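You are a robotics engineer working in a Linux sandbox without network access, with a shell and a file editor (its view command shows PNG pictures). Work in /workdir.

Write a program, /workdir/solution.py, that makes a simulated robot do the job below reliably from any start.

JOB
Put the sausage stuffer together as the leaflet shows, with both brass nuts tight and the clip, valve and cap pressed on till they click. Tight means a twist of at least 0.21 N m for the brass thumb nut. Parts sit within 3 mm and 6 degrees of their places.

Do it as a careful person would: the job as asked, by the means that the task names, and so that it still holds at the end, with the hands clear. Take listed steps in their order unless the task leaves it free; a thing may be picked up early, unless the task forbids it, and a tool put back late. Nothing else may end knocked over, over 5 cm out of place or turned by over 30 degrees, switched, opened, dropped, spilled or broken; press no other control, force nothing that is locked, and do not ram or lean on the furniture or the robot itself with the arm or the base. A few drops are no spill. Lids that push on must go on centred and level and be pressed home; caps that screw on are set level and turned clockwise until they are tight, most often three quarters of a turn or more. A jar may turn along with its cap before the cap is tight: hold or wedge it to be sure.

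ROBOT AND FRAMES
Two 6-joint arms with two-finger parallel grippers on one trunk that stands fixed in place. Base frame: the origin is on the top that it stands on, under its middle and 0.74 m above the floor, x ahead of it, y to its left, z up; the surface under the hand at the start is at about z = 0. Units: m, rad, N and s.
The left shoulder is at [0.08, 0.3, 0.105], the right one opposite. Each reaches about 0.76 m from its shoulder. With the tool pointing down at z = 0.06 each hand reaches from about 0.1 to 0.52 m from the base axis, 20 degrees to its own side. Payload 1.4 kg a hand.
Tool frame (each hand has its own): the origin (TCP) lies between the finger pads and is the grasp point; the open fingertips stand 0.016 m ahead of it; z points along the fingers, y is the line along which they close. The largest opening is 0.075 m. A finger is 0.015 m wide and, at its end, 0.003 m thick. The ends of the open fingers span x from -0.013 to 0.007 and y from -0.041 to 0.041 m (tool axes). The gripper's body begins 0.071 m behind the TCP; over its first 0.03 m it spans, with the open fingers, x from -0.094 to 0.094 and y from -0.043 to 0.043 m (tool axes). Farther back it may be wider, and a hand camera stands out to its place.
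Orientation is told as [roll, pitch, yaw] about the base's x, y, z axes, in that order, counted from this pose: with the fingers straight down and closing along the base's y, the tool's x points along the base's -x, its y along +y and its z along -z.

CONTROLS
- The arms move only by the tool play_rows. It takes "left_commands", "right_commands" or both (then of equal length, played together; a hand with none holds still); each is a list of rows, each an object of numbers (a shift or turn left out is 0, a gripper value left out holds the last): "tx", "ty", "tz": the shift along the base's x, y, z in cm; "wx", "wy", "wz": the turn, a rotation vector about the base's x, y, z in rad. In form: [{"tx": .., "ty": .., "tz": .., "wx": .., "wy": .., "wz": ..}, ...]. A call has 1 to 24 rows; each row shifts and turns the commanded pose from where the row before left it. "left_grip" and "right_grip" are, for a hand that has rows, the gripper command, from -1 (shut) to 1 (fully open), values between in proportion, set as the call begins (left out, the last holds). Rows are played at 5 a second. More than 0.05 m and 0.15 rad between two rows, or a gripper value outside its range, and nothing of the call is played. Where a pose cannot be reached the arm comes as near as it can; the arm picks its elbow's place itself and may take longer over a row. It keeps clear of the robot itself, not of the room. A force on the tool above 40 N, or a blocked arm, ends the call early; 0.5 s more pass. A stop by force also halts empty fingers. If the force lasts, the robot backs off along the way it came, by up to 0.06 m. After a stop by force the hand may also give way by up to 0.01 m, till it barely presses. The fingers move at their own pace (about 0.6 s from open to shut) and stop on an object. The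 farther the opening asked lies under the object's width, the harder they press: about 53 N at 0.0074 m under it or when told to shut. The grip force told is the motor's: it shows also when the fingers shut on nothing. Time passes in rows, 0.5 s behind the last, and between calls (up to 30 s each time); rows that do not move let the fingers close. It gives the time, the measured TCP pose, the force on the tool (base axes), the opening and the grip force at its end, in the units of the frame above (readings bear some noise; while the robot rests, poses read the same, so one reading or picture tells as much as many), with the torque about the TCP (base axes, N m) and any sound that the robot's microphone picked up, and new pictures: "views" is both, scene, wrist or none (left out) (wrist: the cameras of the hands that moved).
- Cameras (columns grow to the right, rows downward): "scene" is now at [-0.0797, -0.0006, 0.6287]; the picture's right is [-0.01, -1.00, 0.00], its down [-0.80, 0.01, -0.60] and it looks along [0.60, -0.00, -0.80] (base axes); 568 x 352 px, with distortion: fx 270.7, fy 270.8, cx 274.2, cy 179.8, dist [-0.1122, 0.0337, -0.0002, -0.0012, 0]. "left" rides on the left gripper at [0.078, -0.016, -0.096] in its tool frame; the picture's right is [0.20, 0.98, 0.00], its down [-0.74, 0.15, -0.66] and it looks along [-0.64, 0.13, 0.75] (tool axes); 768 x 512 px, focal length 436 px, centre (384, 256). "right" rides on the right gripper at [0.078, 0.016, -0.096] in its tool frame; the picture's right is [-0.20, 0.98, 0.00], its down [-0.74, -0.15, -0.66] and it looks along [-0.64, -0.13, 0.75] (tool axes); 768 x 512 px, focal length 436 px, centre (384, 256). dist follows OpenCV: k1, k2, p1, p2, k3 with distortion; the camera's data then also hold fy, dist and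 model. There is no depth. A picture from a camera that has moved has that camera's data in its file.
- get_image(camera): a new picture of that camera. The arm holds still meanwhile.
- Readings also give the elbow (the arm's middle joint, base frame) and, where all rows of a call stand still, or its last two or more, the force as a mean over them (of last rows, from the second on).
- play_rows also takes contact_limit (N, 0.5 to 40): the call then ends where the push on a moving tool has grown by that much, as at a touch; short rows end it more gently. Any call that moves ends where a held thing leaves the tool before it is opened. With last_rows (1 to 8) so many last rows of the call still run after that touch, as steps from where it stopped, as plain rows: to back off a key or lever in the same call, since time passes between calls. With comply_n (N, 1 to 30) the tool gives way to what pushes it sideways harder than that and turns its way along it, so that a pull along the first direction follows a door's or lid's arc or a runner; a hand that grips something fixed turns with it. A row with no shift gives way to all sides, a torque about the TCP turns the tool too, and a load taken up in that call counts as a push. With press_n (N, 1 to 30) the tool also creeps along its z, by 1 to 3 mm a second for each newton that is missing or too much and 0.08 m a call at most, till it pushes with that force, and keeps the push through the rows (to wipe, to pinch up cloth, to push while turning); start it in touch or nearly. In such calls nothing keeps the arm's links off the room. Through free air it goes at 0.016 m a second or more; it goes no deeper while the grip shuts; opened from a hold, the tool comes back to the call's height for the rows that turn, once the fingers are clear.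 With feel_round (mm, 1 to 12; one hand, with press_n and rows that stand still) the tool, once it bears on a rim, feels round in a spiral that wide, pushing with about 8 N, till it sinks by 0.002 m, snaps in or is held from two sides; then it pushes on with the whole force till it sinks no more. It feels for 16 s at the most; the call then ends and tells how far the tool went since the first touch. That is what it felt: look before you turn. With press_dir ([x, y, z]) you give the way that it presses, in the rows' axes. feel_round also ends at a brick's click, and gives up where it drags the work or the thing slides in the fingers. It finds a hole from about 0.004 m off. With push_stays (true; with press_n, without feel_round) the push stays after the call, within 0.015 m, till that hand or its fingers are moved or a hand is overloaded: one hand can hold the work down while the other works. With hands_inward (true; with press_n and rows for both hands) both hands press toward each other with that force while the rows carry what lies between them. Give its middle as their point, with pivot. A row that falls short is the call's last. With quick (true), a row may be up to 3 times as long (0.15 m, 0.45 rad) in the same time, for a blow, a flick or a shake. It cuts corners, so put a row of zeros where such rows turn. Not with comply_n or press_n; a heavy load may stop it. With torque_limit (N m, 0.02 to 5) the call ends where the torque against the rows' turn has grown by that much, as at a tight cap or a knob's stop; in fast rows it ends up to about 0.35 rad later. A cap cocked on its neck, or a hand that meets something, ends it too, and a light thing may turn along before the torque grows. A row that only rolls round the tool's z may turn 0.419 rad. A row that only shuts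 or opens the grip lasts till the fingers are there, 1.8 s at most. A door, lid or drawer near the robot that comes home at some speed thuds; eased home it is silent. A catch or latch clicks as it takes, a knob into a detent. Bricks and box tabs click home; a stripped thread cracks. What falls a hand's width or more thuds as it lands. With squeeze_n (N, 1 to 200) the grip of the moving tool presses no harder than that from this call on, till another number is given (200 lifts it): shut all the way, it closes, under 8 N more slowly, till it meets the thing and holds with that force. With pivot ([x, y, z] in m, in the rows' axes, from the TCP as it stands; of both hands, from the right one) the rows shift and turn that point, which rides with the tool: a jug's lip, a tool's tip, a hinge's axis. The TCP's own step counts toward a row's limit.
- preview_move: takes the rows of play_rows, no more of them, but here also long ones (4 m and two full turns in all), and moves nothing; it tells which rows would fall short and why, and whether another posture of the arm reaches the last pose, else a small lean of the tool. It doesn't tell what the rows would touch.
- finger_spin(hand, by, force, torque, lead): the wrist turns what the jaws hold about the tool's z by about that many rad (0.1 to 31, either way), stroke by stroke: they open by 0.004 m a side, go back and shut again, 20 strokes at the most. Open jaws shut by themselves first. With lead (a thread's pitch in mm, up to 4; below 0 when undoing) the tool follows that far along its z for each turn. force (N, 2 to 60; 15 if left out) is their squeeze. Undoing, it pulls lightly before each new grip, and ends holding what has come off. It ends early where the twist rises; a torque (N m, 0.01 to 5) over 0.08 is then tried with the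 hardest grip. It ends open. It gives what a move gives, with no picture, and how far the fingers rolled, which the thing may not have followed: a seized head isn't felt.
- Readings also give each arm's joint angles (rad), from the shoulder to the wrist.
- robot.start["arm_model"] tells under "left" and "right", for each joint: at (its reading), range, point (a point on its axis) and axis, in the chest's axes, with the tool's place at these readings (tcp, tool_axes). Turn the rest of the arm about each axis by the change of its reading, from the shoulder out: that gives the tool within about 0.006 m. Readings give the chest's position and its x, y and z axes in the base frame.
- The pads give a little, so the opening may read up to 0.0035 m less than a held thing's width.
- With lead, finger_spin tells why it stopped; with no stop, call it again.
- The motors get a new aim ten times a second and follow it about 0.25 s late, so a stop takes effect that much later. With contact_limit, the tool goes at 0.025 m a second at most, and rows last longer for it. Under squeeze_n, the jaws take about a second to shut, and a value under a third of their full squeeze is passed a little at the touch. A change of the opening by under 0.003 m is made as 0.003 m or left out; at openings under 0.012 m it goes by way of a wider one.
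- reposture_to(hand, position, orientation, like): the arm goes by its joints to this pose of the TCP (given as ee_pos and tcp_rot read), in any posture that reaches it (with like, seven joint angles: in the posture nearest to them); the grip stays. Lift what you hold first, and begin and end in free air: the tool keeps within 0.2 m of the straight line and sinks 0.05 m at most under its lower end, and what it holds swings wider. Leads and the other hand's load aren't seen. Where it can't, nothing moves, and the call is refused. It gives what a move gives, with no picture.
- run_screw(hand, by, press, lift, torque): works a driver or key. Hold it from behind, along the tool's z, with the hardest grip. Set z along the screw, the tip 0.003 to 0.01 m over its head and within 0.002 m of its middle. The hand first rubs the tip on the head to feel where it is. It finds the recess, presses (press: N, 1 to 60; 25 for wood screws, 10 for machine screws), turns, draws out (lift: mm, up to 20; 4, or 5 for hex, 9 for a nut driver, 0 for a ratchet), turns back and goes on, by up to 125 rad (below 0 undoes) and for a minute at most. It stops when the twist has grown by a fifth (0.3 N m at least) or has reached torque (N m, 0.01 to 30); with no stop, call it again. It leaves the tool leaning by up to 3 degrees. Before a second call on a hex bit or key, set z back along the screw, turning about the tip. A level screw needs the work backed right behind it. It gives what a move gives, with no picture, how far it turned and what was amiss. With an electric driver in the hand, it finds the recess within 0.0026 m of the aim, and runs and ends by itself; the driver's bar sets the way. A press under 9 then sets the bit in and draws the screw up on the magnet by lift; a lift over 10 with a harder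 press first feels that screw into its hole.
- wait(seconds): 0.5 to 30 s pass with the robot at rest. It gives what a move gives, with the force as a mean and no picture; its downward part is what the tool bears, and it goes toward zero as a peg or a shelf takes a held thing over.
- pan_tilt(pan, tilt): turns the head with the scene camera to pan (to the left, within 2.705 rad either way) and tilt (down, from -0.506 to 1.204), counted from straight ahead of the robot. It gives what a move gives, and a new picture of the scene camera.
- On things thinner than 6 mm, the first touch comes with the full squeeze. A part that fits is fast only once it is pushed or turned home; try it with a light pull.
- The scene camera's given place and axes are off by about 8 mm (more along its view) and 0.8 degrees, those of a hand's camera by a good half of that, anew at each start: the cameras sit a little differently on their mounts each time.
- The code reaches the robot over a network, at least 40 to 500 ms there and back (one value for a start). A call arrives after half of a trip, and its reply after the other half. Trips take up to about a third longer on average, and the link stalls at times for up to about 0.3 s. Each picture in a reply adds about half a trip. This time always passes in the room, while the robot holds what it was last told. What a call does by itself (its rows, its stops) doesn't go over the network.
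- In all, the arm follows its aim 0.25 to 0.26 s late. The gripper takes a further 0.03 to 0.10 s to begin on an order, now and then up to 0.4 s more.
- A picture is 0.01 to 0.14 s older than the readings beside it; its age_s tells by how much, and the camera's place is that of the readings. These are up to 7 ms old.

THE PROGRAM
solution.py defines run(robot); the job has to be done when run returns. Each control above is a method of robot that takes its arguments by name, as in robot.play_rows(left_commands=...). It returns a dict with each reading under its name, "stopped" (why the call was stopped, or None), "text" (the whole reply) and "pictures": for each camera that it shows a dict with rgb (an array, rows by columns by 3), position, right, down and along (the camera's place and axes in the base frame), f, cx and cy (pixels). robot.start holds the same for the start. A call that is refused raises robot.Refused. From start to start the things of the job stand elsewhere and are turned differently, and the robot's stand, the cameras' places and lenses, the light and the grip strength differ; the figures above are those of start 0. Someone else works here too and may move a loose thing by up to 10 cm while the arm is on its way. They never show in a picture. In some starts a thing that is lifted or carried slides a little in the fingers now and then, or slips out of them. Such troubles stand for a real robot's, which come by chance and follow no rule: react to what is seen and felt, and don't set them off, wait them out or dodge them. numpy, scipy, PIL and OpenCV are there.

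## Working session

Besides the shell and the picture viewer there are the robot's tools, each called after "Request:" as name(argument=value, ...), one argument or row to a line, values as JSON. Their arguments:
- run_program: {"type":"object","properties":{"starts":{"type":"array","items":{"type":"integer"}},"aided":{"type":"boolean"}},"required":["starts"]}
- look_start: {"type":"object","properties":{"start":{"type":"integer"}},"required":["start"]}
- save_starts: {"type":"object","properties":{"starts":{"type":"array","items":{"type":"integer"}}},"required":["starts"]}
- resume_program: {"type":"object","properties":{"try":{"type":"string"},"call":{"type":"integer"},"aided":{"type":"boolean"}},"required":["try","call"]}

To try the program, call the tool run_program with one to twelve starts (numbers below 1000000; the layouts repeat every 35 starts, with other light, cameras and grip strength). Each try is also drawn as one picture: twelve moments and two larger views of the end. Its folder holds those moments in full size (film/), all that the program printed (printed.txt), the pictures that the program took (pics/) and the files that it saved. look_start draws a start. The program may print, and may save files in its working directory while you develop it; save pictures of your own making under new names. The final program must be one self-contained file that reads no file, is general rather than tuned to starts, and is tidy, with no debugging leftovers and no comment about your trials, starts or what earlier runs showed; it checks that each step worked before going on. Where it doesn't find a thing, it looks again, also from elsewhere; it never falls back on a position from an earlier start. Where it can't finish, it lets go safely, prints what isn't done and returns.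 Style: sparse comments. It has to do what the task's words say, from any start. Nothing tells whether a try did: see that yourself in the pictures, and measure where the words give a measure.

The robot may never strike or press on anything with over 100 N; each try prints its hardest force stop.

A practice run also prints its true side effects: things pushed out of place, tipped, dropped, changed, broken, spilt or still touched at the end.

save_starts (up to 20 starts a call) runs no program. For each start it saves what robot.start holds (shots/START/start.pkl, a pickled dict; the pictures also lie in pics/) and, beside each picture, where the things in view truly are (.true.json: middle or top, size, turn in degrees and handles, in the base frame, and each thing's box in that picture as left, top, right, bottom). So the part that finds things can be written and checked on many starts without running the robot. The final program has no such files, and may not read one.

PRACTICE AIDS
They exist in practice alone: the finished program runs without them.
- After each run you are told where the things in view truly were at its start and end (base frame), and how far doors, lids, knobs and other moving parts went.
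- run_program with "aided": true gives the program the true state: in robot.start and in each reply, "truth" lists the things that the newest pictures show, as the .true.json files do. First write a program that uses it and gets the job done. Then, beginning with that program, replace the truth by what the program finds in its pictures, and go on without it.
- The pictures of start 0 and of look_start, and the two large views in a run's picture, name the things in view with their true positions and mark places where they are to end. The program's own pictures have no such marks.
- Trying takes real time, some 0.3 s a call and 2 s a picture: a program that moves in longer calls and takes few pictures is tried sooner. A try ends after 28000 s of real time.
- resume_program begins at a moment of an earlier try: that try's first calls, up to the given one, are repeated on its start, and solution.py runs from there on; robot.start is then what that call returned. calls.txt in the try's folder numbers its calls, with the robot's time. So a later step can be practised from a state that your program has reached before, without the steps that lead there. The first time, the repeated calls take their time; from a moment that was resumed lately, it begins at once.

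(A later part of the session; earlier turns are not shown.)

```bash
cd /workdir && cat src/d_arm.py src/e_filter.py
```

```text
# ---------------------------------------------------------------- the arms' geometry

LOW = np.array([-2.583, -1.536, 0.38, -1.536, 0.035, -2.059])
HIGH = np.array([3.019, 2.059, 3.054, 1.536, 3.107, 2.059])
STRETCH = np.array([0, 0, 0.1, 0, 0, 0])
LINKS = np.array([[0.02, 0, 0], [0, 0, 0.264], [-0.06, 0, 0.245], [0, 0, 0.0741], [0, 0, 0], [0.044, 0, 0.1662]])
FULL_OPENING = 0.075
# Cross-sections of a finger: z, back and front x, inner and outer offset from the pad (mm)
FINGER = np.array([(-59, -65.8, 8.9, 2.3, 24.6), (-13.8, -27.4, 8.1, 0, 6.4), (11.5, -9.7, 7.6, 0, 2.2),
                   (14, -3.1, 7.1, -0.5, 1.8)])


def shoulder(side):
    return np.array([0.06, 0.3 * side, 0.105])


def chain(side, q):
    """The joints' points (the last is the TCP), their axes and the tool's pose."""
    turns = (rz(-side * q[..., 0]), ry(q[..., 1]), ry(q[..., 2]), ry(q[..., 3]),
             rx(-side * (q[..., 4] - np.pi / 2)), rz(-side * q[..., 5]))
    R, points, axes = np.eye(3), [shoulder(side) + 0 * q[..., :1]], []
    for turn, link, axis in zip(turns, LINKS, (-side * EZ, EY, EY, EY, -side * EX, -side * EZ)):
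        R = R @ turn
        axes.append(R @ axis)
        points.append(points[-1] + R @ link)
    return np.stack(points, -2), np.stack(axes, -2), pose(points[-1], R)


def forward(side, q):
    return chain(side, q)[2]


def inverse(side, T):
    """Joint angles for tool poses; out of reach, the elbow lies beyond its limits."""
    w = T[..., :3, 3] - T[..., :3, :3] @ LINKS[5] - shoulder(side)
    heading = np.arctan2(w[..., 1], w[..., 0])
    M = rz(-heading) @ T[..., :3, :3]
    pitch = np.arctan2(M[..., 0, 2], M[..., 2, 2]) % (2 * np.pi)
    u = norm(w[..., :2]) - LINKS[0, 0] - LINKS[3, 2] * np.sin(pitch)
    v = w[..., 2] - LINKS[3, 2] * np.cos(pitch)
    upper, fore = norm(LINKS[1:3])
    cosine = (u * u + v * v - upper ** 2 - fore ** 2) / (2 * upper * fore)
    bend = np.arccos(np.clip(cosine, -1, 1)) - np.sqrt(2 * np.maximum(cosine - 1, 0))
    lift = np.arctan2(u, v) - np.arctan2(fore * np.sin(bend), upper + fore * cosine)
    elbow = bend + np.arctan2(-LINKS[2, 0], LINKS[2, 2])
    return np.stack([-side * heading, lift, elbow, pitch - lift - elbow,
                     np.pi / 2 + side * np.arcsin(np.clip(M[..., 1, 2], -1, 1)),
                     -side * np.arctan2(M[..., 1, 0], M[..., 1, 1])], -1)


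def gravity_torques(points, axes):
    middles = (points[1:6] + points[2:7]) / 2
    moments = np.cross(middles[None] - points[:6, None], -9.81 * EZ) * np.array([1.47, 0.98, 0.47, 0.4, 0.6])[:, None]
    return (np.einsum('jkc,jc->jk', moments, axes) * np.triu(np.ones((6, 5)), -1)).sum(1)


def finger_lofts(opening, sections=FINGER):
    lofts = []
    for s in (-1, 1):
        pad = opening / MM / 2
        rings = [[(front, s * (pad + inner), z), (front, s * (pad + outer), z),
                  (back, s * (pad + 0.4 * inner + 0.6 * outer), z), (back, s * (pad + inner), z)][::s]
                 for z, back, front, inner, outer in sections]
        lofts.append((BLACK, np.array(rings + [[np.mean(rings[-1], 0)] * 4])))
    return lofts


HAND_BODY = [(BLACK, box(-70, 10, -62, 62, -77, -54)), (BLACK, box(-94, -15, -43, 43, -101, -71)),
             (BLACK, lathe([(0, -200), (32, -200), (32, -77), (0, -77)], at=(-44, 0, 0), n=12))]


@functools.lru_cache(200)
def hand_mesh(opening_mm):
    return Mesh(finger_lofts(opening_mm * MM) + HAND_BODY)


@functools.lru_cache(200)
def hand_balls(opening_mm):
    """Balls (centre, radius) that cover a hand and its camera; they are finest at the fingertips."""
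    sections = np.r_[FINGER[:2], [(10, -13, 7.5, 0, 3.2), (16, -8, 7, 0, 3)]]
    fingers = Mesh(finger_lofts(opening_mm * MM, sections))
    fine, coarse = fingers.surface(3.5 * MM)[0], fingers.surface(9 * MM)[0]
    groups = [(fine[fine[:, 2] > -0.012], 0), (coarse[coarse[:, 2] <= -0.012], 2 * MM),
              (Mesh(HAND_BODY).surface(20 * MM)[0], 7 * MM),
              ([(x, y, -0.1) for x in (0.02, 0.05, 0.078) for y in (-0.016, 0.016)], 20 * MM)]
    return np.concatenate([np.c_[p, np.full(len(p), r)] for p, r in groups])


def link_balls(side, q):
    points = chain(side, q)[0]
    forearm = points[..., 2, :] + (rz(-side * q[..., 0]) @ ry(q[..., 1] + q[..., 2]))[..., 0] * LINKS[2, 0]
    spans = ((points[..., 1, :], points[..., 2, :], 0.05), (forearm, points[..., 3, :], 0.042),
             (points[..., 3, :], points[..., 4, :], 0.042))
    return np.stack([np.concatenate([a + (b - a) * t, r + 0 * a[..., :1]], -1)
                     for a, b, r in spans for t in np.linspace(0, 1, 6)], -2)


def placed_balls(T, balls):
    centres = balls[:, :3] @ np.swapaxes(T[..., :3, :3], -1, -2) + T[..., None, :3, 3]
    return np.concatenate([centres, np.broadcast_to(balls[:, 3:], centres[..., :1].shape)], -1)


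# ---------------------------------------------------------------- what is believed about the world

STATES = 190


class Guess:
    """A pose, with the derivative of its twist by the errors that the filter tracks."""

    def __init__(self, T, J=None):
        self.T, self.J = T, np.zeros((6, STATES)) if J is None else J

    def __matmul__(self, other):
        other = other if isinstance(other, Guess) else Guess(other)
        return Guess(self.T @ other.T, adjoint(inv(other.T)) @ self.J + other.J)

    def inverse(self):
        return Guess(inv(self.T), -adjoint(self.T) @ self.J)


class Filter:
    """One Kalman filter over the arms' calibration and all poses."""

    def __init__(self):
        self.P, self.members, self.used = np.zeros((STATES, STATES)), [], 0

    def enrol(self, member, covariance):
        member.slot = slice(self.used, self.used + len(covariance))
        self.P[member.slot, member.slot] = covariance
        self.members.append(member)
        self.used = member.slot.stop

    def covariance(self, guess):
        return guess.J @ self.P @ guess.J.T

    def remap(self, slot, rows, noise):
        F = np.eye(STATES)
        F[slot] = rows
        self.P = F @ self.P @ F.T
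        self.P[slot, slot] += noise

    def absorb(self, guess, information, pull):
        """Takes in a measurement of a guess's twist, given in information form."""
        cross = self.P @ guess.J.T
        gain = cross @ inv(np.eye(6) + information @ guess.J @ cross)
        self.P -= gain @ information @ cross.T
        self.P = (self.P + self.P.T) / 2
        step = gain @ pull
        for member in self.members:
            member.correct(step[member.slot])

    def tie(self, guess, T, covariance):
        information = inv(covariance)
        self.absorb(guess, information, information @ twist_between(guess.T, T))


class Node:
    """An uncertain pose relative to a parent, or to the base frame."""

    def __init__(self, belief, T, covariance, parent=None):
        self.belief, self.local, self.parent = belief, T, parent
        belief.enrol(self, covariance)

    def correct(self, step):
        self.local = self.local @ nudge(step)

    def guess(self):
        own = Guess(self.local)
        own.J[:, self.slot] = np.eye(6)
        return self.parent.guess() @ own if self.parent else own

    @property
    def T(self):
        return self.parent.T @ self.local if self.parent else self.local

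    def loosen(self, covariance):
        self.belief.P[self.slot, self.slot] += covariance

    def put(self, guess, covariance, parent=None):
        relative = parent.guess().inverse() @ guess if parent else guess
        self.belief.remap(self.slot, relative.J, covariance)
        self.local, self.parent = relative.T, parent

    def rides_on(self, other):
        return self is other or (isinstance(self.parent, Node) and self.parent.rides_on(other)) or self.parent is other


class Calibration:
    """How an arm's true tool pose differs from its readings."""

    OFFSET, PLAY, SAG, BACKLASH, BUILD = slice(0, 6), slice(6, 12), slice(12, 18), slice(18, 24), slice(24, 36)
    PLAY_SIGMA = np.array([0.06, 0.07, 0.09, 0.12, 0.12, 0.15]) * DEG

    def __init__(self, belief, side, q):
        self.belief, self.side, self.q, self.slack, self.cached = belief, side, q, np.zeros(6), None
        self.values = np.r_[np.zeros(12), 0, 0.05, 0.3, 0.15, 0, 0, 0.08, 0.05, 0.03, 0.02, 0.07, 0.08, np.zeros(12)]
        self.values *= DEG
        belief.enrol(self, np.diag(np.r_[
            np.array([0.6, 0.6, 1.5, 2.2, 2.2, 2.2]) * DEG, self.PLAY_SIGMA,
            np.array([0, 0.05, 0.3, 0.25, 0.3, 0, 0.04, 0.04, 0.04, 0.04, 0.04, 0.04]) * DEG,
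            np.array([3, 3, 2, 1.5, 1.5, 1.5, 1.5, 1.5]) * MM, np.array([0.3, 0.3, 0.4, 0.4]) * DEG] ** 2))

    def correct(self, step):
        self.values += step
        self.cached = None

    def slack_at(self, q):
        return np.clip(self.slack + (q - self.q) / (0.1 * DEG), -1, 1)

    def moved_to(self, q):
        self.shake(np.exp(-abs(q - self.q) / 0.3 - norm(q - self.q) / 1.5))
        self.slack, self.q = self.slack_at(q), q

    def shake(self, kept):
        """Forgets part of the joints' play, which changes as they move or take a load."""
        slot = slice(self.slot.start + self.PLAY.start, self.slot.start + self.PLAY.stop)
        kept = np.broadcast_to(kept, 6)
        self.belief.remap(slot, np.eye(STATES)[slot] * kept[:, None], np.diag(self.PLAY_SIGMA ** 2 * (1 - kept ** 2)))
        self.values[self.PLAY] *= kept
        self.cached = None

    def bend(self):
        """Allows for the joints giving way while the tool bears on something."""
        slot = slice(self.slot.start + self.PLAY.start, self.slot.start + self.PLAY.stop)
        self.belief.P[slot, slot] += np.diag((2 * self.PLAY_SIGMA) ** 2)

    def evaluate(self, q):
        x, slack = self.values, self.slack_at(q)
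        load = gravity_torques(*chain(self.side, q)[:2])
        points, axes, T = chain(self.side, q + x[self.OFFSET] + x[self.PLAY] + x[self.SAG] * load
                                - x[self.BACKLASH] * slack)
        shifts = [EX, EY, EZ, *unit(np.diff(points[1:4], axis=0)), *T[:3, :3].T]
        hinges = [*zip(points, axes), (points[0], EX), (points[0], EY), (points[5], T[:3, 0]), (points[5], T[:3, 1])]
        twists = adjoint(inv(T)) @ np.array([np.r_[np.cross(p, a), a] for p, a in hinges]
                                            + [np.r_[d, 0, 0, 0] for d in shifts]).T
        joints, build = twists[:, :6], np.c_[twists[:, 10:], twists[:, 6:10]]
        guess = Guess(T @ nudge(build @ x[self.BUILD]))
        guess.J[:, self.slot] = np.c_[joints, joints, joints * load, -joints * slack, build]
        return guess

    def guess(self):
        self.cached = self.cached or self.evaluate(self.q)
        return self.cached

    @property
    def T(self):
        return self.guess().T

    def reading_for(self, T):
        wanted, q = inverse(self.side, T), self.q
        for _ in range(4):
            q = q + wanted - inverse(self.side, self.evaluate(q).T)
        return q

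    def room(self, q):
        """How far true joint angles are from the nearest limit."""
        q = q - self.values[self.OFFSET]
        return np.minimum(q - LOW - STRETCH, HIGH - q).min(-1)
```

```bash
cd /workdir && cat src/f_vision.py
```

```text
# ---------------------------------------------------------------- pictures

# Each material's mean and deviation in (red - green, green - blue, brightness), as logarithms relative to the table
PALETTE = {RED: ((0.7, -0.11, -0.15), (0.12, 0.05, 0.3)), STEEL: ((-0.14, -0.14, 0.2), (0.05, 0.05, 0.4)),
           MEAT: ((0.24, -0.12, 0), (0.11, 0.04, 0.33)), WHITE: ((-0.18, -0.165, 0.58), (0.035, 0.04, 0.3)),
           BLUE: ((-0.42, -0.55, -0.12), (0.18, 0.15, 0.3)), BRASS: ((0.11, 0.75, -0.3), (0.09, 0.22, 0.42)),
           BLACK: ((-0.11, -0.13, -0.75), (0.07, 0.08, 0.28)), WOOD: ((0.02, 0.13, 0.38), (0.04, 0.06, 0.22)),
           PAPER: ((-0.17, -0.15, 0.4), (0.04, 0.045, 0.3)), TABLE: ((0.01, 0.01, -0.1), (0.04, 0.045, 0.27))}
TABLE_TONE = np.log([113, 87, 64])
BINS, PAD = 8, 70


def tint(tones):
    red, green, blue = np.moveaxis(tones, -1, 0)
    return np.stack([red - green, green - blue, (red + green + blue) / 3], -1)


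class Picture:
    def __init__(self, data, table_tone=None):
        self.rgb = np.ascontiguousarray(data['rgb'], np.uint8)
        u, _, vt = np.linalg.svd(np.array([data['right'], data['down'], data['along']]).T)
        self.told = pose(data['position'], u @ vt)
        self.size = np.array(self.rgb.shape[1::-1])
        self.f, self.c = data['f'], np.array([data['cx'], data['cy']]) - 0.5
        self.valid = np.ones(self.rgb.shape[:2], np.uint8)
        if data.get('dist') is not None:
            K = np.array([[self.f, 0, self.c[0]], [0, data.get('fy', self.f), self.c[1]], [0, 0, 1]])
            self.f, self.size = self.f * 2, np.array([1300, 800])
            self.c = (self.size - 1) / 2
            ideal = np.array([[self.f, 0, self.c[0]], [0, self.f, self.c[1]], [0, 0, 1]])
            maps = cv2.initUndistortRectifyMap(K, np.asarray(data['dist'], float), None, ideal,
                                               tuple(self.size), cv2.CV_32FC1)
            self.rgb = cv2.remap(self.rgb, *maps, cv2.INTER_CUBIC, borderMode=cv2.BORDER_REPLICATE)
            self.valid = cv2.remap(self.valid, *maps, cv2.INTER_NEAREST)
        self.valid[:4] = self.valid[-4:] = self.valid[:, :4] = self.valid[:, -4:] = 0
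        self.smooth = cv2.GaussianBlur(self.rgb.astype(np.float32), (0, 0), 0.7)
        self.tones = np.log(self.smooth + 10)
        self.table_tone = self.find_table_tone() if table_tone is None else table_tone

    def find_table_tone(self):
        ground = np.stack(np.meshgrid(np.linspace(0.05, 0.58, 120), np.linspace(-0.45, 0.45, 200), 0), -1)
        pixels = self.project(apply(inv(self.told), ground.reshape(-1, 3)))
        tones, tone = self.at(self.tones, pixels[self.contains(pixels)]), TABLE_TONE
        for width in (0.15, 0.1, 0.07, 0.05, 0.05, 0.05):
            weight = np.exp(-((tint(tones - tone) / (width, width, 6 * width)) ** 2).sum(1) / 2) + 1e-9
            tone = weight @ tones / weight.sum() if len(tones) else tone
        return tone

    def project(self, points):
        return points[..., :2] / np.maximum(points[..., 2:], 1e-3) * self.f + self.c

    def rays(self, pixels):
        pixels = np.asarray(pixels, float)
        return np.concatenate([(pixels - self.c) / self.f, np.ones_like(pixels[..., :1])], -1)

    def at(self, image, pixels):
        index = np.clip(np.round(pixels), 0, self.size - 1).astype(int)
        return image[index[..., 1], index[..., 0]]

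    def contains(self, pixels):
        return self.at(self.valid, pixels) > 0

    def pixel_motion(self, T, points):
        """Pixels that points of a body move by, for each component of the body's twist."""
        p = apply(T, points)
        z = np.maximum(p[:, 2], 0.02)[:, None, None]
        g = self.f / z * (T[:2, :3] - p[:, :2, None] / z * T[2, :3])
        return np.concatenate([g, np.cross(points[:, None], g)], -1)

    def silhouette(self, mesh, T):
        mask = np.zeros(self.size[::-1] // 2, np.uint8)
        corners = apply(T, mesh.quads)
        corners = corners[(corners[..., 2] > 0.01).all(1)]
        for quad in np.round(self.project(corners) / 2 - 0.25).astype(np.int32):
            cv2.fillConvexPoly(mask, quad, 1)
        return cv2.dilate(mask, np.ones((3, 3))) > 0

    def blank(self, mask):
        """Stops the colours under a half-size mask from speaking for anything."""
        self.cues[BINS:, PAD:-PAD, PAD:-PAD][:, mask] = 0.1

    def materials(self):
        """For each material, how well each pixel's colour speaks for it; at half size."""
        colour = tint(cv2.resize(self.tones, tuple(self.size // 2), interpolation=cv2.INTER_AREA) - self.table_tone)
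        odds = np.array([(1 + (((colour - mean) / width) ** 2).sum(-1) / 6) ** -4.5 / np.prod(width)
                         for mean, width in (PALETTE[k] for k in range(HOLE))], np.float32)
        odds[TABLE] *= 4
        pale = odds[[STEEL, WHITE, PAPER]].max(0)
        rivals = odds.sum(0) - odds[[STEEL, WHITE, PAPER]].sum(0) + pale + 1
        odds[STEEL] = pale
        odds[[WHITE, PAPER]] *= 2
        return np.minimum(odds / rivals, 1)

    def cues(self):
        """Half-size, padded maps of steps in tone by their direction, then those of the materials."""
        gx, gy = (cv2.Sobel(self.tones, -1, *order) / 8 for order in ((1, 0), (0, 1)))
        xx, xy, yy = ((a * b).sum(2) for a, b in ((gx, gx), (gx, gy), (gy, gy)))
        maps = []
        for angle in np.arange(BINS) * 2 * np.pi / BINS:
            g = np.maximum(1.5 * ((xx - yy) * np.float32(np.cos(angle)) + 2 * xy * np.float32(np.sin(angle)))
                           - 0.5 * (xx + yy), 0)
            g = cv2.dilate(g / (g + 0.002), np.ones((3, 3)))
            maps.append(cv2.GaussianBlur(cv2.resize(g, tuple(self.size // 2), interpolation=cv2.INTER_AREA), (0, 0), 0.8))
        return np.pad(np.r_[maps, self.materials], ((0, 0), (PAD, PAD), (PAD, PAD)), constant_values=0.3)


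def hidden(points, blockers, slack=1.5 * MM):
    """Which points in a camera's frame lie behind one of the (mesh, pose) blockers."""
    behind = np.zeros(len(points), bool)
    for mesh, T in blockers:
        behind |= mesh.first_hit(T, points / points[:, 2:]) < points[:, 2] - slack
    return behind


class Edges:
    """Sample points on the lines that one body shows in a picture."""

    def __init__(self, picture, mesh, T, blockers):
        spacing = np.clip(picture.f * mesh.radius / max(norm(apply(T, mesh.centre)), 0.05) / 20, 2, 7)
        index = mesh.outline(inv(T)[:3, 3])
        ends = apply(T, mesh.ends[index])
        length = np.minimum(norm(np.diff(picture.project(ends), axis=1)[:, 0]), 1200)
        count = np.where((ends[..., 2] > 0.02).all(1), np.maximum(np.round(length / spacing), 1), 0).astype(int)
        k = np.repeat(np.arange(len(index)), count)
        t = (np.arange(len(k)) - np.repeat(np.cumsum(count) - count, count) + 0.5) / count[k]
        p = ends[k, 0] + (ends[k, 1] - ends[k, 0]) * t[:, None]
        keep = picture.contains(picture.project(p))
        k, p = k[keep], p[keep]
        normal = unit(np.cross(ends[k, 0], ends[k, 1])[:, :2])
        aside = np.c_[normal, np.zeros(len(p))] * p[:, 2:] / picture.f
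        behind_itself = hidden(np.r_[p + 0.4 * aside, p - 0.4 * aside], [(mesh, T)]).reshape(2, -1).all(0)
        keep = ~behind_itself & ~hidden(np.r_[p + 2.5 * aside, p - 2.5 * aside], blockers).reshape(2, -1).any(0)
        self.points, self.normal, self.pixels = apply(inv(T), p[keep]), normal[keep], picture.project(p[keep])
        self.length = (length[k] / count[k])[keep]
        self.index = index[k[keep]]

    def search(self, picture, reach):
        """Finds the strongest steps in tone along each sample's normal."""
        along = self.normal[:, ::-1] * [1, -1]
        s = np.arange(-reach - 1.5, reach + 1.6, 0.5)
        across = self.pixels[:, None] + s[:, None] * self.normal[:, None]
        tones = sum(cv2.remap(picture.smooth, (across + o * along[:, None]).astype(np.float32), None, cv2.INTER_LINEAR,
                              borderMode=cv2.BORDER_REPLICATE) for o in (-1.5, 0, 1.5)) / 3
        slope = tones[:, 2:] - tones[:, :-2]
        grey = slope.mean(2, keepdims=True)
        g = np.sqrt(grey[..., 0] ** 2 + 2.0 * ((slope - grey) ** 2).sum(2))
        left, mid, right = g[:, :-2], g[:, 1:-1], g[:, 2:]
        peak = np.where((mid > left) & (mid >= right), mid, 0) / (tones[:, 2:-2].mean(2) + 25)
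        best = np.argsort(-peak, 1)[:, :4]
        left, mid, right, self.strength = (np.take_along_axis(v, best, 1) for v in (left, mid, right, peak))
        offset = s[2:-2][best] + 0.25 * (left - right) / np.minimum(left - 2 * mid + right, -1e-9) * (self.strength > 0)
        self.found = offset + (self.pixels * self.normal).sum(1)[:, None]

    def residuals(self, picture, T, scale):
        """Distance of each sample to its likeliest step, and how far to trust it."""
        r = self.found - (picture.project(apply(T, self.points)) * self.normal).sum(1)[:, None]
        trust = self.strength ** 2 / (self.strength ** 2 + 0.03 ** 2) / (1 + (r / scale) ** 2) ** 2
        best = np.argmax(trust * np.sqrt(self.strength), 1)[:, None]
        return np.take_along_axis(r, best, 1)[:, 0], np.take_along_axis(trust, best, 1)[:, 0]


def showing_patches(picture, shape, T, blockers):
    """Surface points in view, with their material and the pixels that each covers."""
    points, normals, colours = shape.patches
    p = apply(T, points)
    facing = -(normals @ T[:3, :3].T * unit(p)).sum(1)
    k = np.flatnonzero((facing > 0.15) & (colours != HOLE) & (p[:, 2] > 0.02) & picture.contains(picture.project(p)))
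    k = k[~hidden(p[k], [(shape.mesh, T), *blockers])]
    return points[k], colours[k], facing[k] * (picture.f * shape.mesh.radius / 12 / p[k, 2]) ** 2


def even_draw(weights, count):
    return np.searchsorted(np.cumsum(weights), (np.arange(count) + 0.5) / count * weights.sum())


class Template:
    """A body's edges and colours as a list of lookups in a picture's cue maps."""

    def __init__(self, picture, shape, T, blockers, count=120):
        edges = Edges(picture, shape.mesh, T, blockers)
        patches, colours, areas = showing_patches(picture, shape, T, blockers)
        self.usable = edges.length.sum() > 25 and len(patches) > 3
        if self.usable:
            e, c = even_draw(edges.length, count), even_draw(areas * np.where(colours == STEEL, 0.3, 1), count // 2)
            bins = np.round(np.arctan2(edges.normal[e, 1], edges.normal[e, 0]) / np.pi * BINS).astype(int) % BINS
            self.points, self.maps = np.r_[edges.points[e], patches[c]], np.r_[bins, BINS + colours[c]]

    def scores(self, picture, T, reach):
        """The match at each shift by two pixels, up to reach such steps either way."""
        spots = np.round(picture.project(apply(T, self.points)) / 2 - 0.25).astype(int) + PAD - reach
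        spots = np.clip(spots, 0, picture.size // 2 + 2 * PAD - 2 * reach - 1)
        return sum(picture.cues[m, y:y + 2 * reach + 1, x:x + 2 * reach + 1]
                   for m, (x, y) in zip(self.maps, spots)) / len(spots)


class Sighting:
    """A body's pose in a camera's frame, fitted to its edges from a first guess and under a prior."""

    def __init__(self, picture, shape, prior, covariance, blockers, start, reach):
        self.T, self.support, self.colour, self.length, self.merit = start, 0.0, 0.0, 0.0, -1.0
        firmness = inv(covariance + spread(0.02, 0.02))
        for reach in [r for r in (10, 6) if r <= reach] + [3.5, 2.5]:
            edges = Edges(picture, shape.mesh, self.T, blockers)
            if edges.length.sum() < 25:
                return
            edges.search(picture, reach)
            for _ in range(4):
                r, trust = edges.residuals(picture, self.T, 0.4 * reach)
                J = np.einsum('ni,nij->nj', edges.normal, picture.pixel_motion(self.T, edges.points))
                J[:, 5] *= not shape.round
                weighted = J.T * trust * edges.length / 4
                information, pull = weighted @ J, weighted @ r
                error = twist_between(prior, self.T)
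                self.T = self.T @ nudge(np.linalg.solve(information + firmness, pull - firmness @ error))
        self.edges, self.length = edges, edges.length.sum()
        self.support = trust @ edges.length / self.length
        self.surprise = error @ firmness @ error
        damping = inv(np.eye(6) + information @ self.model_error(picture, shape, edges))
        self.information, self.pull = damping @ information, damping @ (pull + information @ error)
        patches, colours, areas = showing_patches(picture, shape, self.T, blockers)
        if len(patches):
            x, y = np.clip(picture.project(apply(self.T, patches)) // 2, 0, picture.size // 2 - 1).astype(int).T
            areas = areas * np.where(colours == STEEL, 0.3, 1)
            self.colour = picture.materials[colours, y, x] @ areas / areas.sum()
        self.merit = self.support + 0.3 * self.colour - 0.004 * self.surprise

    def model_error(self, picture, shape, edges):
        """What no number of edge samples averages out; blur mostly falsifies the distance."""
        middle = edges.points.mean(0)
        sight = middle - inv(self.T)[:3, 3]
        pixel, size = norm(sight) / picture.f, max(norm(edges.points - middle).mean(), 3 * MM)
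        bias = shape.glare + 0.2 * pixel
        error = np.diag(np.r_[[0.4 * shape.glare + 0.2 * pixel] * 3, [bias / size] * 3] ** 2)
        error[:3, :3] += np.outer(sight, sight) * (bias / size) ** 2
        lever = adjoint(pose(middle))
        return lever @ error @ lever.T


def sight(picture, shape, prior, covariance, blockers):
    """Searches a picture for a body within the uncertainty of its pose; None if it is out of view."""
    template = Template(picture, shape, prior, blockers)
    if not template.usable:
        return None
    motion = picture.pixel_motion(prior, template.points)
    if shape.round:
        motion[..., 5] = 0

    def blur(C):
        return np.sqrt(np.einsum('nij,jk,nik->n', motion, C, motion).mean())

    starts = [prior]
    if blur(covariance) > 2.5:
        shift = motion.mean(0)
        shift_covariance = shift @ covariance @ shift.T + np.eye(2)
        gain = covariance @ shift.T @ inv(shift_covariance)
        rest = covariance - gain @ shift @ covariance
        reach = int(min(1.7 * np.sqrt(np.linalg.eigvalsh(shift_covariance)[1]) + 2, PAD - 5))
        shifts = 2.0 * np.stack(np.meshgrid(*[np.arange(-reach, reach + 1)] * 2), -1)
        penalty = 0.004 * np.einsum('yxi,ij,yxj->yx', shifts, inv(shift_covariance), shifts)
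        draws = np.random.default_rng(0).multivariate_normal(np.zeros(6), rest, int(min(2 * blur(rest) ** 2, 60)),
                                                             check_valid='ignore')
        found = []
        for draw in [np.zeros(6), *draws]:
            draw[5] *= not shape.round
            scores = template.scores(picture, prior @ nudge(draw), reach) - penalty
            found.append((scores.max(), draw + gain @ shifts.reshape(-1, 2)[scores.argmax()]))
        found.sort(key=lambda item: -item[0])
        starts = [prior @ nudge(twist) for _, twist in found[:3]]
    reach = 10 if blur(covariance) > 12 else 6 if blur(covariance) > 1.2 else 0
    return max((Sighting(picture, shape, prior, covariance, blockers, start, reach) for start in starts),
               key=lambda s: s.merit)
```

```bash
cd /workdir && cat src/g_motion.py src/h_world.py src/i_find.py
```

```text
# ---------------------------------------------------------------- moving an arm

TOOL_DOWN = np.diag([-1.0, 1, -1])
ROW_KEYS = ('tx', 'ty', 'tz', 'wx', 'wy', 'wz')
JOINT_WEIGHT = np.array([1.0, 1.0, 0.8, 0.5, 0.45, 0.3])
# By how much each joint trails its aim, how much that varies, and how far a load pulls it off (rad)
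FRICTION = np.array([1.0, 2.0, 3.0, 8.5, 5.5, 7.0]) * 1e-3
SCATTER = np.array([1.0, 2.5, 3.0, 3.5, 2.5, 3.0]) * 1e-3
DROOP = np.array([1, 6, 10, 30, 20, 10]) * 1e-3
STIFFNESS = np.array([250, 300, 300, 30, 22, 12])


class Trouble(Exception):
    pass


class Missing(Trouble):
    def __init__(self, body):
        super().__init__(f'the {body.kind} is not where it was')
        self.body = body


def within_limits(q):
    if np.maximum(LOW - q, q - HIGH).max() > 0.12:
        raise Trouble('a pose is out of reach')
    return np.clip(q, LOW + 0.005, HIGH - 0.005)


class Arm:
    """Drives one soft arm so that its true tool, as calibrated, follows poses in the base frame."""

    def __init__(self, world, name, start):
        self.world, self.name, self.side = world, name, 1 if name == 'left' else -1
        self.calibration = Calibration(world.belief, self.side, inverse(self.side, self.told_pose(start)))
        self.read(start)
        self.told_mount = inv(self.told_pose(start)) @ Picture(start['pictures'][name]).told
        self.camera = Node(world.belief, self.told_mount, spread(4.5, 0.3), self.calibration)
        self.aim, self.bias, self.doubt = self.q, np.zeros(6), SCATTER ** 2
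        self.held, self.grasped, self.held_width, self.table_tone, self.barred = None, None, 0, None, []

    def told_pose(self, reply):
        roll, pitch, yaw = reply[self.name + '_tcp_rot']
        return pose(reply[self.name + '_ee_pos'], rz(yaw) @ ry(pitch) @ rx(roll) @ TOOL_DOWN)

    def moved_to(self, told):
        self.calibration.moved_to(inverse(self.side, told))

    def read(self, reply):
        self.moved_to(self.told_pose(reply))
        self.width, self.joints = reply[self.name + '_width'], reply[self.name + '_joint angles']
        self.force, self.torque = (np.array(reply[f'{self.name}_ft_{key}']) for key in ('force', 'torque'))

    @property
    def q(self):
        return self.calibration.q

    @property
    def T(self):
        return self.calibration.T

    @property
    def angles(self):
        return inverse(self.side, self.T)

    @property
    def gap_mm(self):
        return round(self.width / MM)

    @property
    def empty(self):
        return self.width < min(0.45 * self.held_width, 4 * MM)

    def play(self, aims, **options):
        """Sends joint aims as rows; gives the reason if the robot stopped early."""
        poses = [forward(self.side, self.aim)]
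        for q in aims:
            poses += line(poses[-1], forward(self.side, q), 0.048, 0.145)
        for k in range(0, len(poses) - 1, 24):
            reply = self.world.call('play_rows', **self.rows(poses[k:k + 25]), **options)
            stopped = reply['stopped'] or ('a row fell short' if 'out of reach' in reply['text'] else None)
            if stopped or 'press_n' in options:
                self.relax()
                return stopped
        self.aim = aims[-1]
        return None

    def rows(self, poses):
        steps = [np.r_[100 * (B[:3, 3] - A[:3, 3]), rotvec(B[:3, :3] @ A[:3, :3].T)] for A, B in zip(poses, poses[1:])]
        return {self.name + '_commands': [dict(zip(ROW_KEYS, step.round(5).tolist())) for step in steps]}

    def allowed(self, poses):
        """Asks the robot's guard against self-collision about a way, and remembers the posture that it bars."""
        poses = np.array(poses)[np.unique(np.linspace(len(poses) - 1, 0, 24).round().astype(int))]
        aims = within_limits(np.array([self.aim] + [self.calibration.reading_for(T) + self.bias for T in poses]))
        short = re.search(r'\(row (\d+)', self.world.call('preview_move', **self.rows(forward(self.side, aims)))['text'])
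        if short:
            note('barred', self.name, short.string[:200])
            self.barred.append(inverse(self.side, poses[int(short[1]) - 1]))
        return not short

    def relax(self):
        """Puts the aim, which a stop or a press leaves unknown, where the arm is."""
        self.aim = np.clip(self.q + self.bias, LOW + 0.005, HIGH - 0.005)
        T = forward(self.side, self.aim)
        R = T[:3, :3] @ TOOL_DOWN
        angles = np.arctan2(R[2, 1], R[2, 2]), -np.arcsin(R[2, 0]), np.arctan2(R[1, 0], R[0, 0])
        try:
            self.world.call('reposture_to', hand=self.name, position=T[:3, 3].tolist(),
                            orientation=np.array(angles).tolist(), like=self.joints)
        except Trouble as trouble:
            note('RELAX', trouble)
            self.doubt = self.doubt + DROOP ** 2

    def follow(self, poses, **options):
        return self.steer([self.calibration.reading_for(T) for T in poses], **options)

    def steer(self, readings, rest=2, wait=0, free=True, **options):
        """Moves through free air, leading each joint by its friction and learning its lasting error."""
        aims, start, last = [], self.q, self.q
        lead = np.clip(self.aim - self.q - self.bias, -FRICTION, FRICTION)
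        for q in readings:
            lead = lead + (FRICTION * np.sign(q - last) - lead) * np.minimum(abs(q - last) / 0.001, 1)
            aims.append(within_limits(q + self.bias + lead))
            last = q
        stopped = self.play([self.aim] * wait + aims + aims[-1:] * rest, **options)
        if free and not stopped:
            self.doubt = self.doubt + (0.35 * SCATTER) ** 2 + (DROOP * min(norm(self.q - start), 0.5)) ** 2
            gain = self.doubt / (self.doubt + SCATTER ** 2 + FRICTION ** 2 * (abs(self.q - start) < SCATTER))
            self.bias += gain * (self.aim - self.q - lead - self.bias)
            self.doubt *= 1 - gain
        return stopped

    def glide(self, goal, step=0.012, **options):
        return self.follow(line(self.T, goal, step), **options)

    def miss(self, goal, point):
        return apply(goal, point) - apply(self.T, point)

    def settle(self, goal, point=np.zeros(3), within=0.7 * MM, tries=4, **options):
        for _ in range(tries):
            if norm(self.miss(goal, point)) < within and norm(twist_between(self.T, goal)[3:]) < 0.8 * DEG:
                break
            if self.glide(goal, **options):
                break

    def lean(self, base, force, point):
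        """Offsets the aim so that the joints' springs push a point of the tool with a force, and no other way."""
        points, axes, T = chain(self.side, self.q)
        aim = base + np.cross(axes, apply(T, point) - points[:6]) @ force / STIFFNESS
        return self.play([np.clip(q, LOW + 0.005, HIGH - 0.005) for q in ((self.aim + aim) / 2, aim, aim, aim)])

    def jaws(self, opening, squeeze=200):
        return {'squeeze_n': squeeze, self.name + '_grip': 2 * min(opening / FULL_OPENING, 1) - 1}

    def grip(self, opening, squeeze=200):
        self.play([self.aim], **self.jaws(opening, squeeze))

    def changed_load(self):
        self.calibration.shake(0.7)
        self.doubt = self.doubt + DROOP ** 2


# ---------------------------------------------------------------- the scene

KINDS = ('frame', 'leaflet', 'board', 'barrel', 'yoke', 'piston', 'crank', 'pan', 'horn', 'clip', 'rod', 'cap',
         'nut', 'nut', 'valve')
LEAST_SUPPORT = dict(rod=0.3, barrel=0.38, pan=0.38, crank=0.38, nut=0.38, leaflet=0.35)
LEAST_COLOUR = dict(rod=0, barrel=0.05, pan=0, crank=0.1)
FAR = 0.06
CRUISING_FLOOR, CLUTTER_HEIGHT, GROUND_CELL = 0.035, 0.032, 0.01
GROUND = np.stack(np.meshgrid(np.arange(0, 80), np.arange(-75, 76), 0, indexing='ij'), -1)[:, :, 0] * GROUND_CELL
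PARKED = np.array([-0.5, -0.35, 1.2, 1.2, 1.57, 0])


def loaded_hand(opening, load):
    balls = hand_balls(round(opening / MM))
    return balls if load is None else np.r_[balls, np.c_[load, np.full(len(load), 1.5 * MM)]]


def ground_value(grid, points):
    cells = np.clip(np.round((points[..., :2] - GROUND[0, 0, :2]) / GROUND_CELL), 0, np.array(grid.shape) - 1).astype(int)
    return grid[cells[..., 0], cells[..., 1]]


class Body(Node):
    def __init__(self, belief, kind):
        super().__init__(belief, np.eye(4), spread(1, 1))
        self.kind, self.shape, self.known, self.fitted = kind, shapes()[kind], False, False
        self.origin = None

    @property
    def middle(self):
        return apply(self.T, self.shape.mesh.centre)

    def upright_spread(self, shift, turn):
        """A twist covariance from deviations along and about the base's axes, at the body's middle."""
        A = adjoint(inv(self.T) @ pose(self.middle))
        return A @ spread(shift, turn) @ A.T

    def lose(self):
        self.put(self.guess(), 0)
        self.known = False

    def set_down(self, T, shift, turn):
        self.put(Guess(T), 0)
        self.loosen(self.upright_spread(shift, turn))
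        self.known = True


class World:
    def __init__(self, robot):
        self.robot, self.belief, self.clicks = robot, Filter(), 0
        self.arms = [Arm(self, name, robot.start) for name in ('left', 'right')]
        self.head = Node(self.belief, np.eye(4), spread(8, 0.8))
        self.bodies = [Body(self.belief, kind) for kind in KINDS]
        self.relief, self.mishaps = np.zeros(GROUND.shape[:2]), []

    def __getitem__(self, kind):
        return self.bodies[KINDS.index(kind)]

    @property
    def floor(self):
        """How high the hands keep on their ways: above all that has not been found."""
        heights = [body.shape.corners[:, 2].max() + 0.02 for body in self.bodies
                   if not body.known and body.kind != 'leaflet']
        return max([CRUISING_FLOOR, *heights])

    def other(self, arm):
        return self.arms[arm is self.arms[0]]

    def call(self, control, **arguments):
        try:
            reply = getattr(self.robot, control)(**arguments)
        except self.robot.Refused as refusal:
            raise Trouble(f'{control} was refused: {refusal}')
        if 'time_s' in reply:
            for arm in self.arms:
                arm.read(reply)
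        self.clicks += bool(re.search('heard:.*(click|snap)', reply['text']))
        return reply

    def blockers(self, camera, but=None):
        """The meshes that may hide things from a camera, posed in its frame."""
        items = [(hand_mesh(arm.gap_mm), arm.T) for arm in self.arms]
        items += [(body.shape.mesh, body.T) for body in self.bodies if body.known and body is not but]
        view = inv(camera)
        return [(mesh, view @ T) for mesh, T in items]

    def find_mount(self, arm, data):
        """Finds where a hand's camera sits, from the fingers that it shows."""
        picture = Picture(data)
        arm.table_tone = picture.table_tone
        fingers = Shape(finger_lofts(arm.width, np.r_[[0.7 * FINGER[0] + 0.3 * FINGER[1]], FINGER[1:]]))
        guess = arm.camera.guess().inverse() @ arm.calibration.guess()
        seen = sight(picture, fingers, guess.T, self.belief.covariance(guess), [])
        if seen and seen.support > 0.3:
            self.belief.absorb(guess, seen.information, seen.pull)

    def picture(self, arm):
        picture = Picture(self.call('get_image', camera=arm.name)['pictures'][arm.name], arm.table_tone)
        arm.moved_to(picture.told @ inv(arm.told_mount))
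        if not arm.held:
            picture.blank(picture.silhouette(hand_mesh(arm.gap_mm), inv(arm.camera.local)))
        return picture

    def measure(self, picture, camera, body, slack=0, least_length=40):
        """Fits a body in a picture and takes the result in. None if out of view, else whether it was there."""
        guess = camera.guess().inverse() @ body.guess()
        seen = sight(picture, body.shape, guess.T, self.belief.covariance(guess) + slack, self.blockers(camera.T, body))
        if seen is None or 0 < seen.length < least_length:
            return None
        if (seen.support < LEAST_SUPPORT.get(body.kind, 0.42) or seen.surprise > 28
                or (body.parent is None and seen.colour < LEAST_COLOUR.get(body.kind, 0.2))):
            return False
        body.loosen(slack)
        self.belief.absorb(guess, seen.information, seen.pull)
        return True

    def look(self, arm, *focus):
        """Takes a picture, updates all that it shows and gives the bodies that were found."""
        picture, found = self.picture(arm), set()
        for held in (a.held for a in self.arms if a.held):
            held.loosen(spread(0.2, 0.25))
        for body in self.bodies:
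            if not body.known:
                continue
            there = self.measure(picture, arm.camera, body, least_length=40 if body in focus else 120)
            if there is False and body in focus:
                there = self.measure(picture, arm.camera, body, self.slack(body))
            if there:
                found.add(body)
        self.latest = picture, arm.camera
        return found

    def slack(self, body):
        """How far a body may have shifted unnoticed."""
        if body.parent is None:
            return body.upright_spread((6, 6, 0.3), (0.5, 0.5, 6))
        return body.upright_spread(3, 8 if isinstance(body.parent, Calibration) else 4)

    def altitude(self, tools, opening, load=None):
        """How far a hand and its load are above the table and its clutter."""
        balls = placed_balls(tools, loaded_hand(opening, load))
        return (balls[..., 2] - balls[..., 3] - ground_value(self.relief, balls)).min(-1)

    def clearance(self, arm, tools, opening, load=None, ignore=(), others=None, taper=0.0, berth=0.03):
        """The least gap that an arm, its hand and its load leave at each tool pose; wide gaps count as FAR.

        With a taper, gaps count for less the farther they are from the fingertips, as a turn of the tool uses them up.
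        """
        if len(tools) > 60:
            return np.concatenate([self.clearance(arm, batch, opening, load, ignore, others, taper, berth)
                                   for batch in np.array_split(tools, len(tools) // 50 + 1)])
        angles, hand = inverse(arm.side, tools), loaded_hand(opening, load)
        balls = np.concatenate([placed_balls(tools, hand), link_balls(arm.side, angles)[:, 2:]], 1)
        weights = 1 / (1 + taper * np.clip(np.r_[norm(hand[:, :3]), np.ones(16)] - 0.02, 0, 0.1))
        centres, radii = np.ascontiguousarray(np.moveaxis(balls[..., :3], -1, 0)), balls[..., 3]
        lows, highs = centres - radii, centres + radii
        x, y, z = centres[..., :len(hand)] - shoulder(arm.side)[:, None, None]
        gap = np.min([np.full(len(tools), FAR), (lows[2] * weights).min(1),
                      (np.sqrt(x * x + y * y + np.maximum(z - 0.02, 0) ** 2) - hand[:, 3]).min(1) - 0.055,
                      (np.hypot(centres[0] + 0.05, centres[1]) - radii).min(1) - 0.07,
                      *(0.2 * norm((angles - q) * JOINT_WEIGHT) - 0.015 for q in arm.barred)], 0)

        def near(points, margin):
            low, high = points.min(0)[:, None] - margin, points.max(0)[:, None] + margin
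            rows = np.flatnonzero(((bounds[1] > low) & (bounds[0] < high)).all(0))
            i, j = np.nonzero(((highs[:, rows] > low[..., None]) & (lows[:, rows] < high[..., None])).all(0))
            return rows[i], j

        bounds, other = (lows.min(2), highs.max(2)), self.other(arm)
        others = np.array([other.T] if others is None else others)
        for theirs in (link_balls(other.side, inverse(other.side, others)).reshape(-1, 4),
                       placed_balls(others, hand_balls(other.gap_mm)).reshape(-1, 4)):
            i, j = near(theirs[:, :3], theirs[:, 3].max() + berth + 0.025)
            d, k = cKDTree(theirs[:, :3]).query(centres[:, i, j].T, distance_upper_bound=0.12 + berth)
            np.minimum.at(gap, i, d - radii[i, j] - np.r_[theirs[:, 3], 0][k] - berth)
        for body in self.bodies:
            if body.known and body not in ignore and body.parent is not arm.calibration:
                T = body.T
                i, j = near(apply(T, body.shape.corners), 0.025)
                if len(i):
                    d = body.shape.distance(apply(inv(T), centres[:, i, j].T)) - radii[i, j]
                    np.minimum.at(gap, i, (d - (0.004 if body.kind == 'leaflet' else 0)) * weights[j])
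        return gap


def discover(world, picture, camera):
    pass
```

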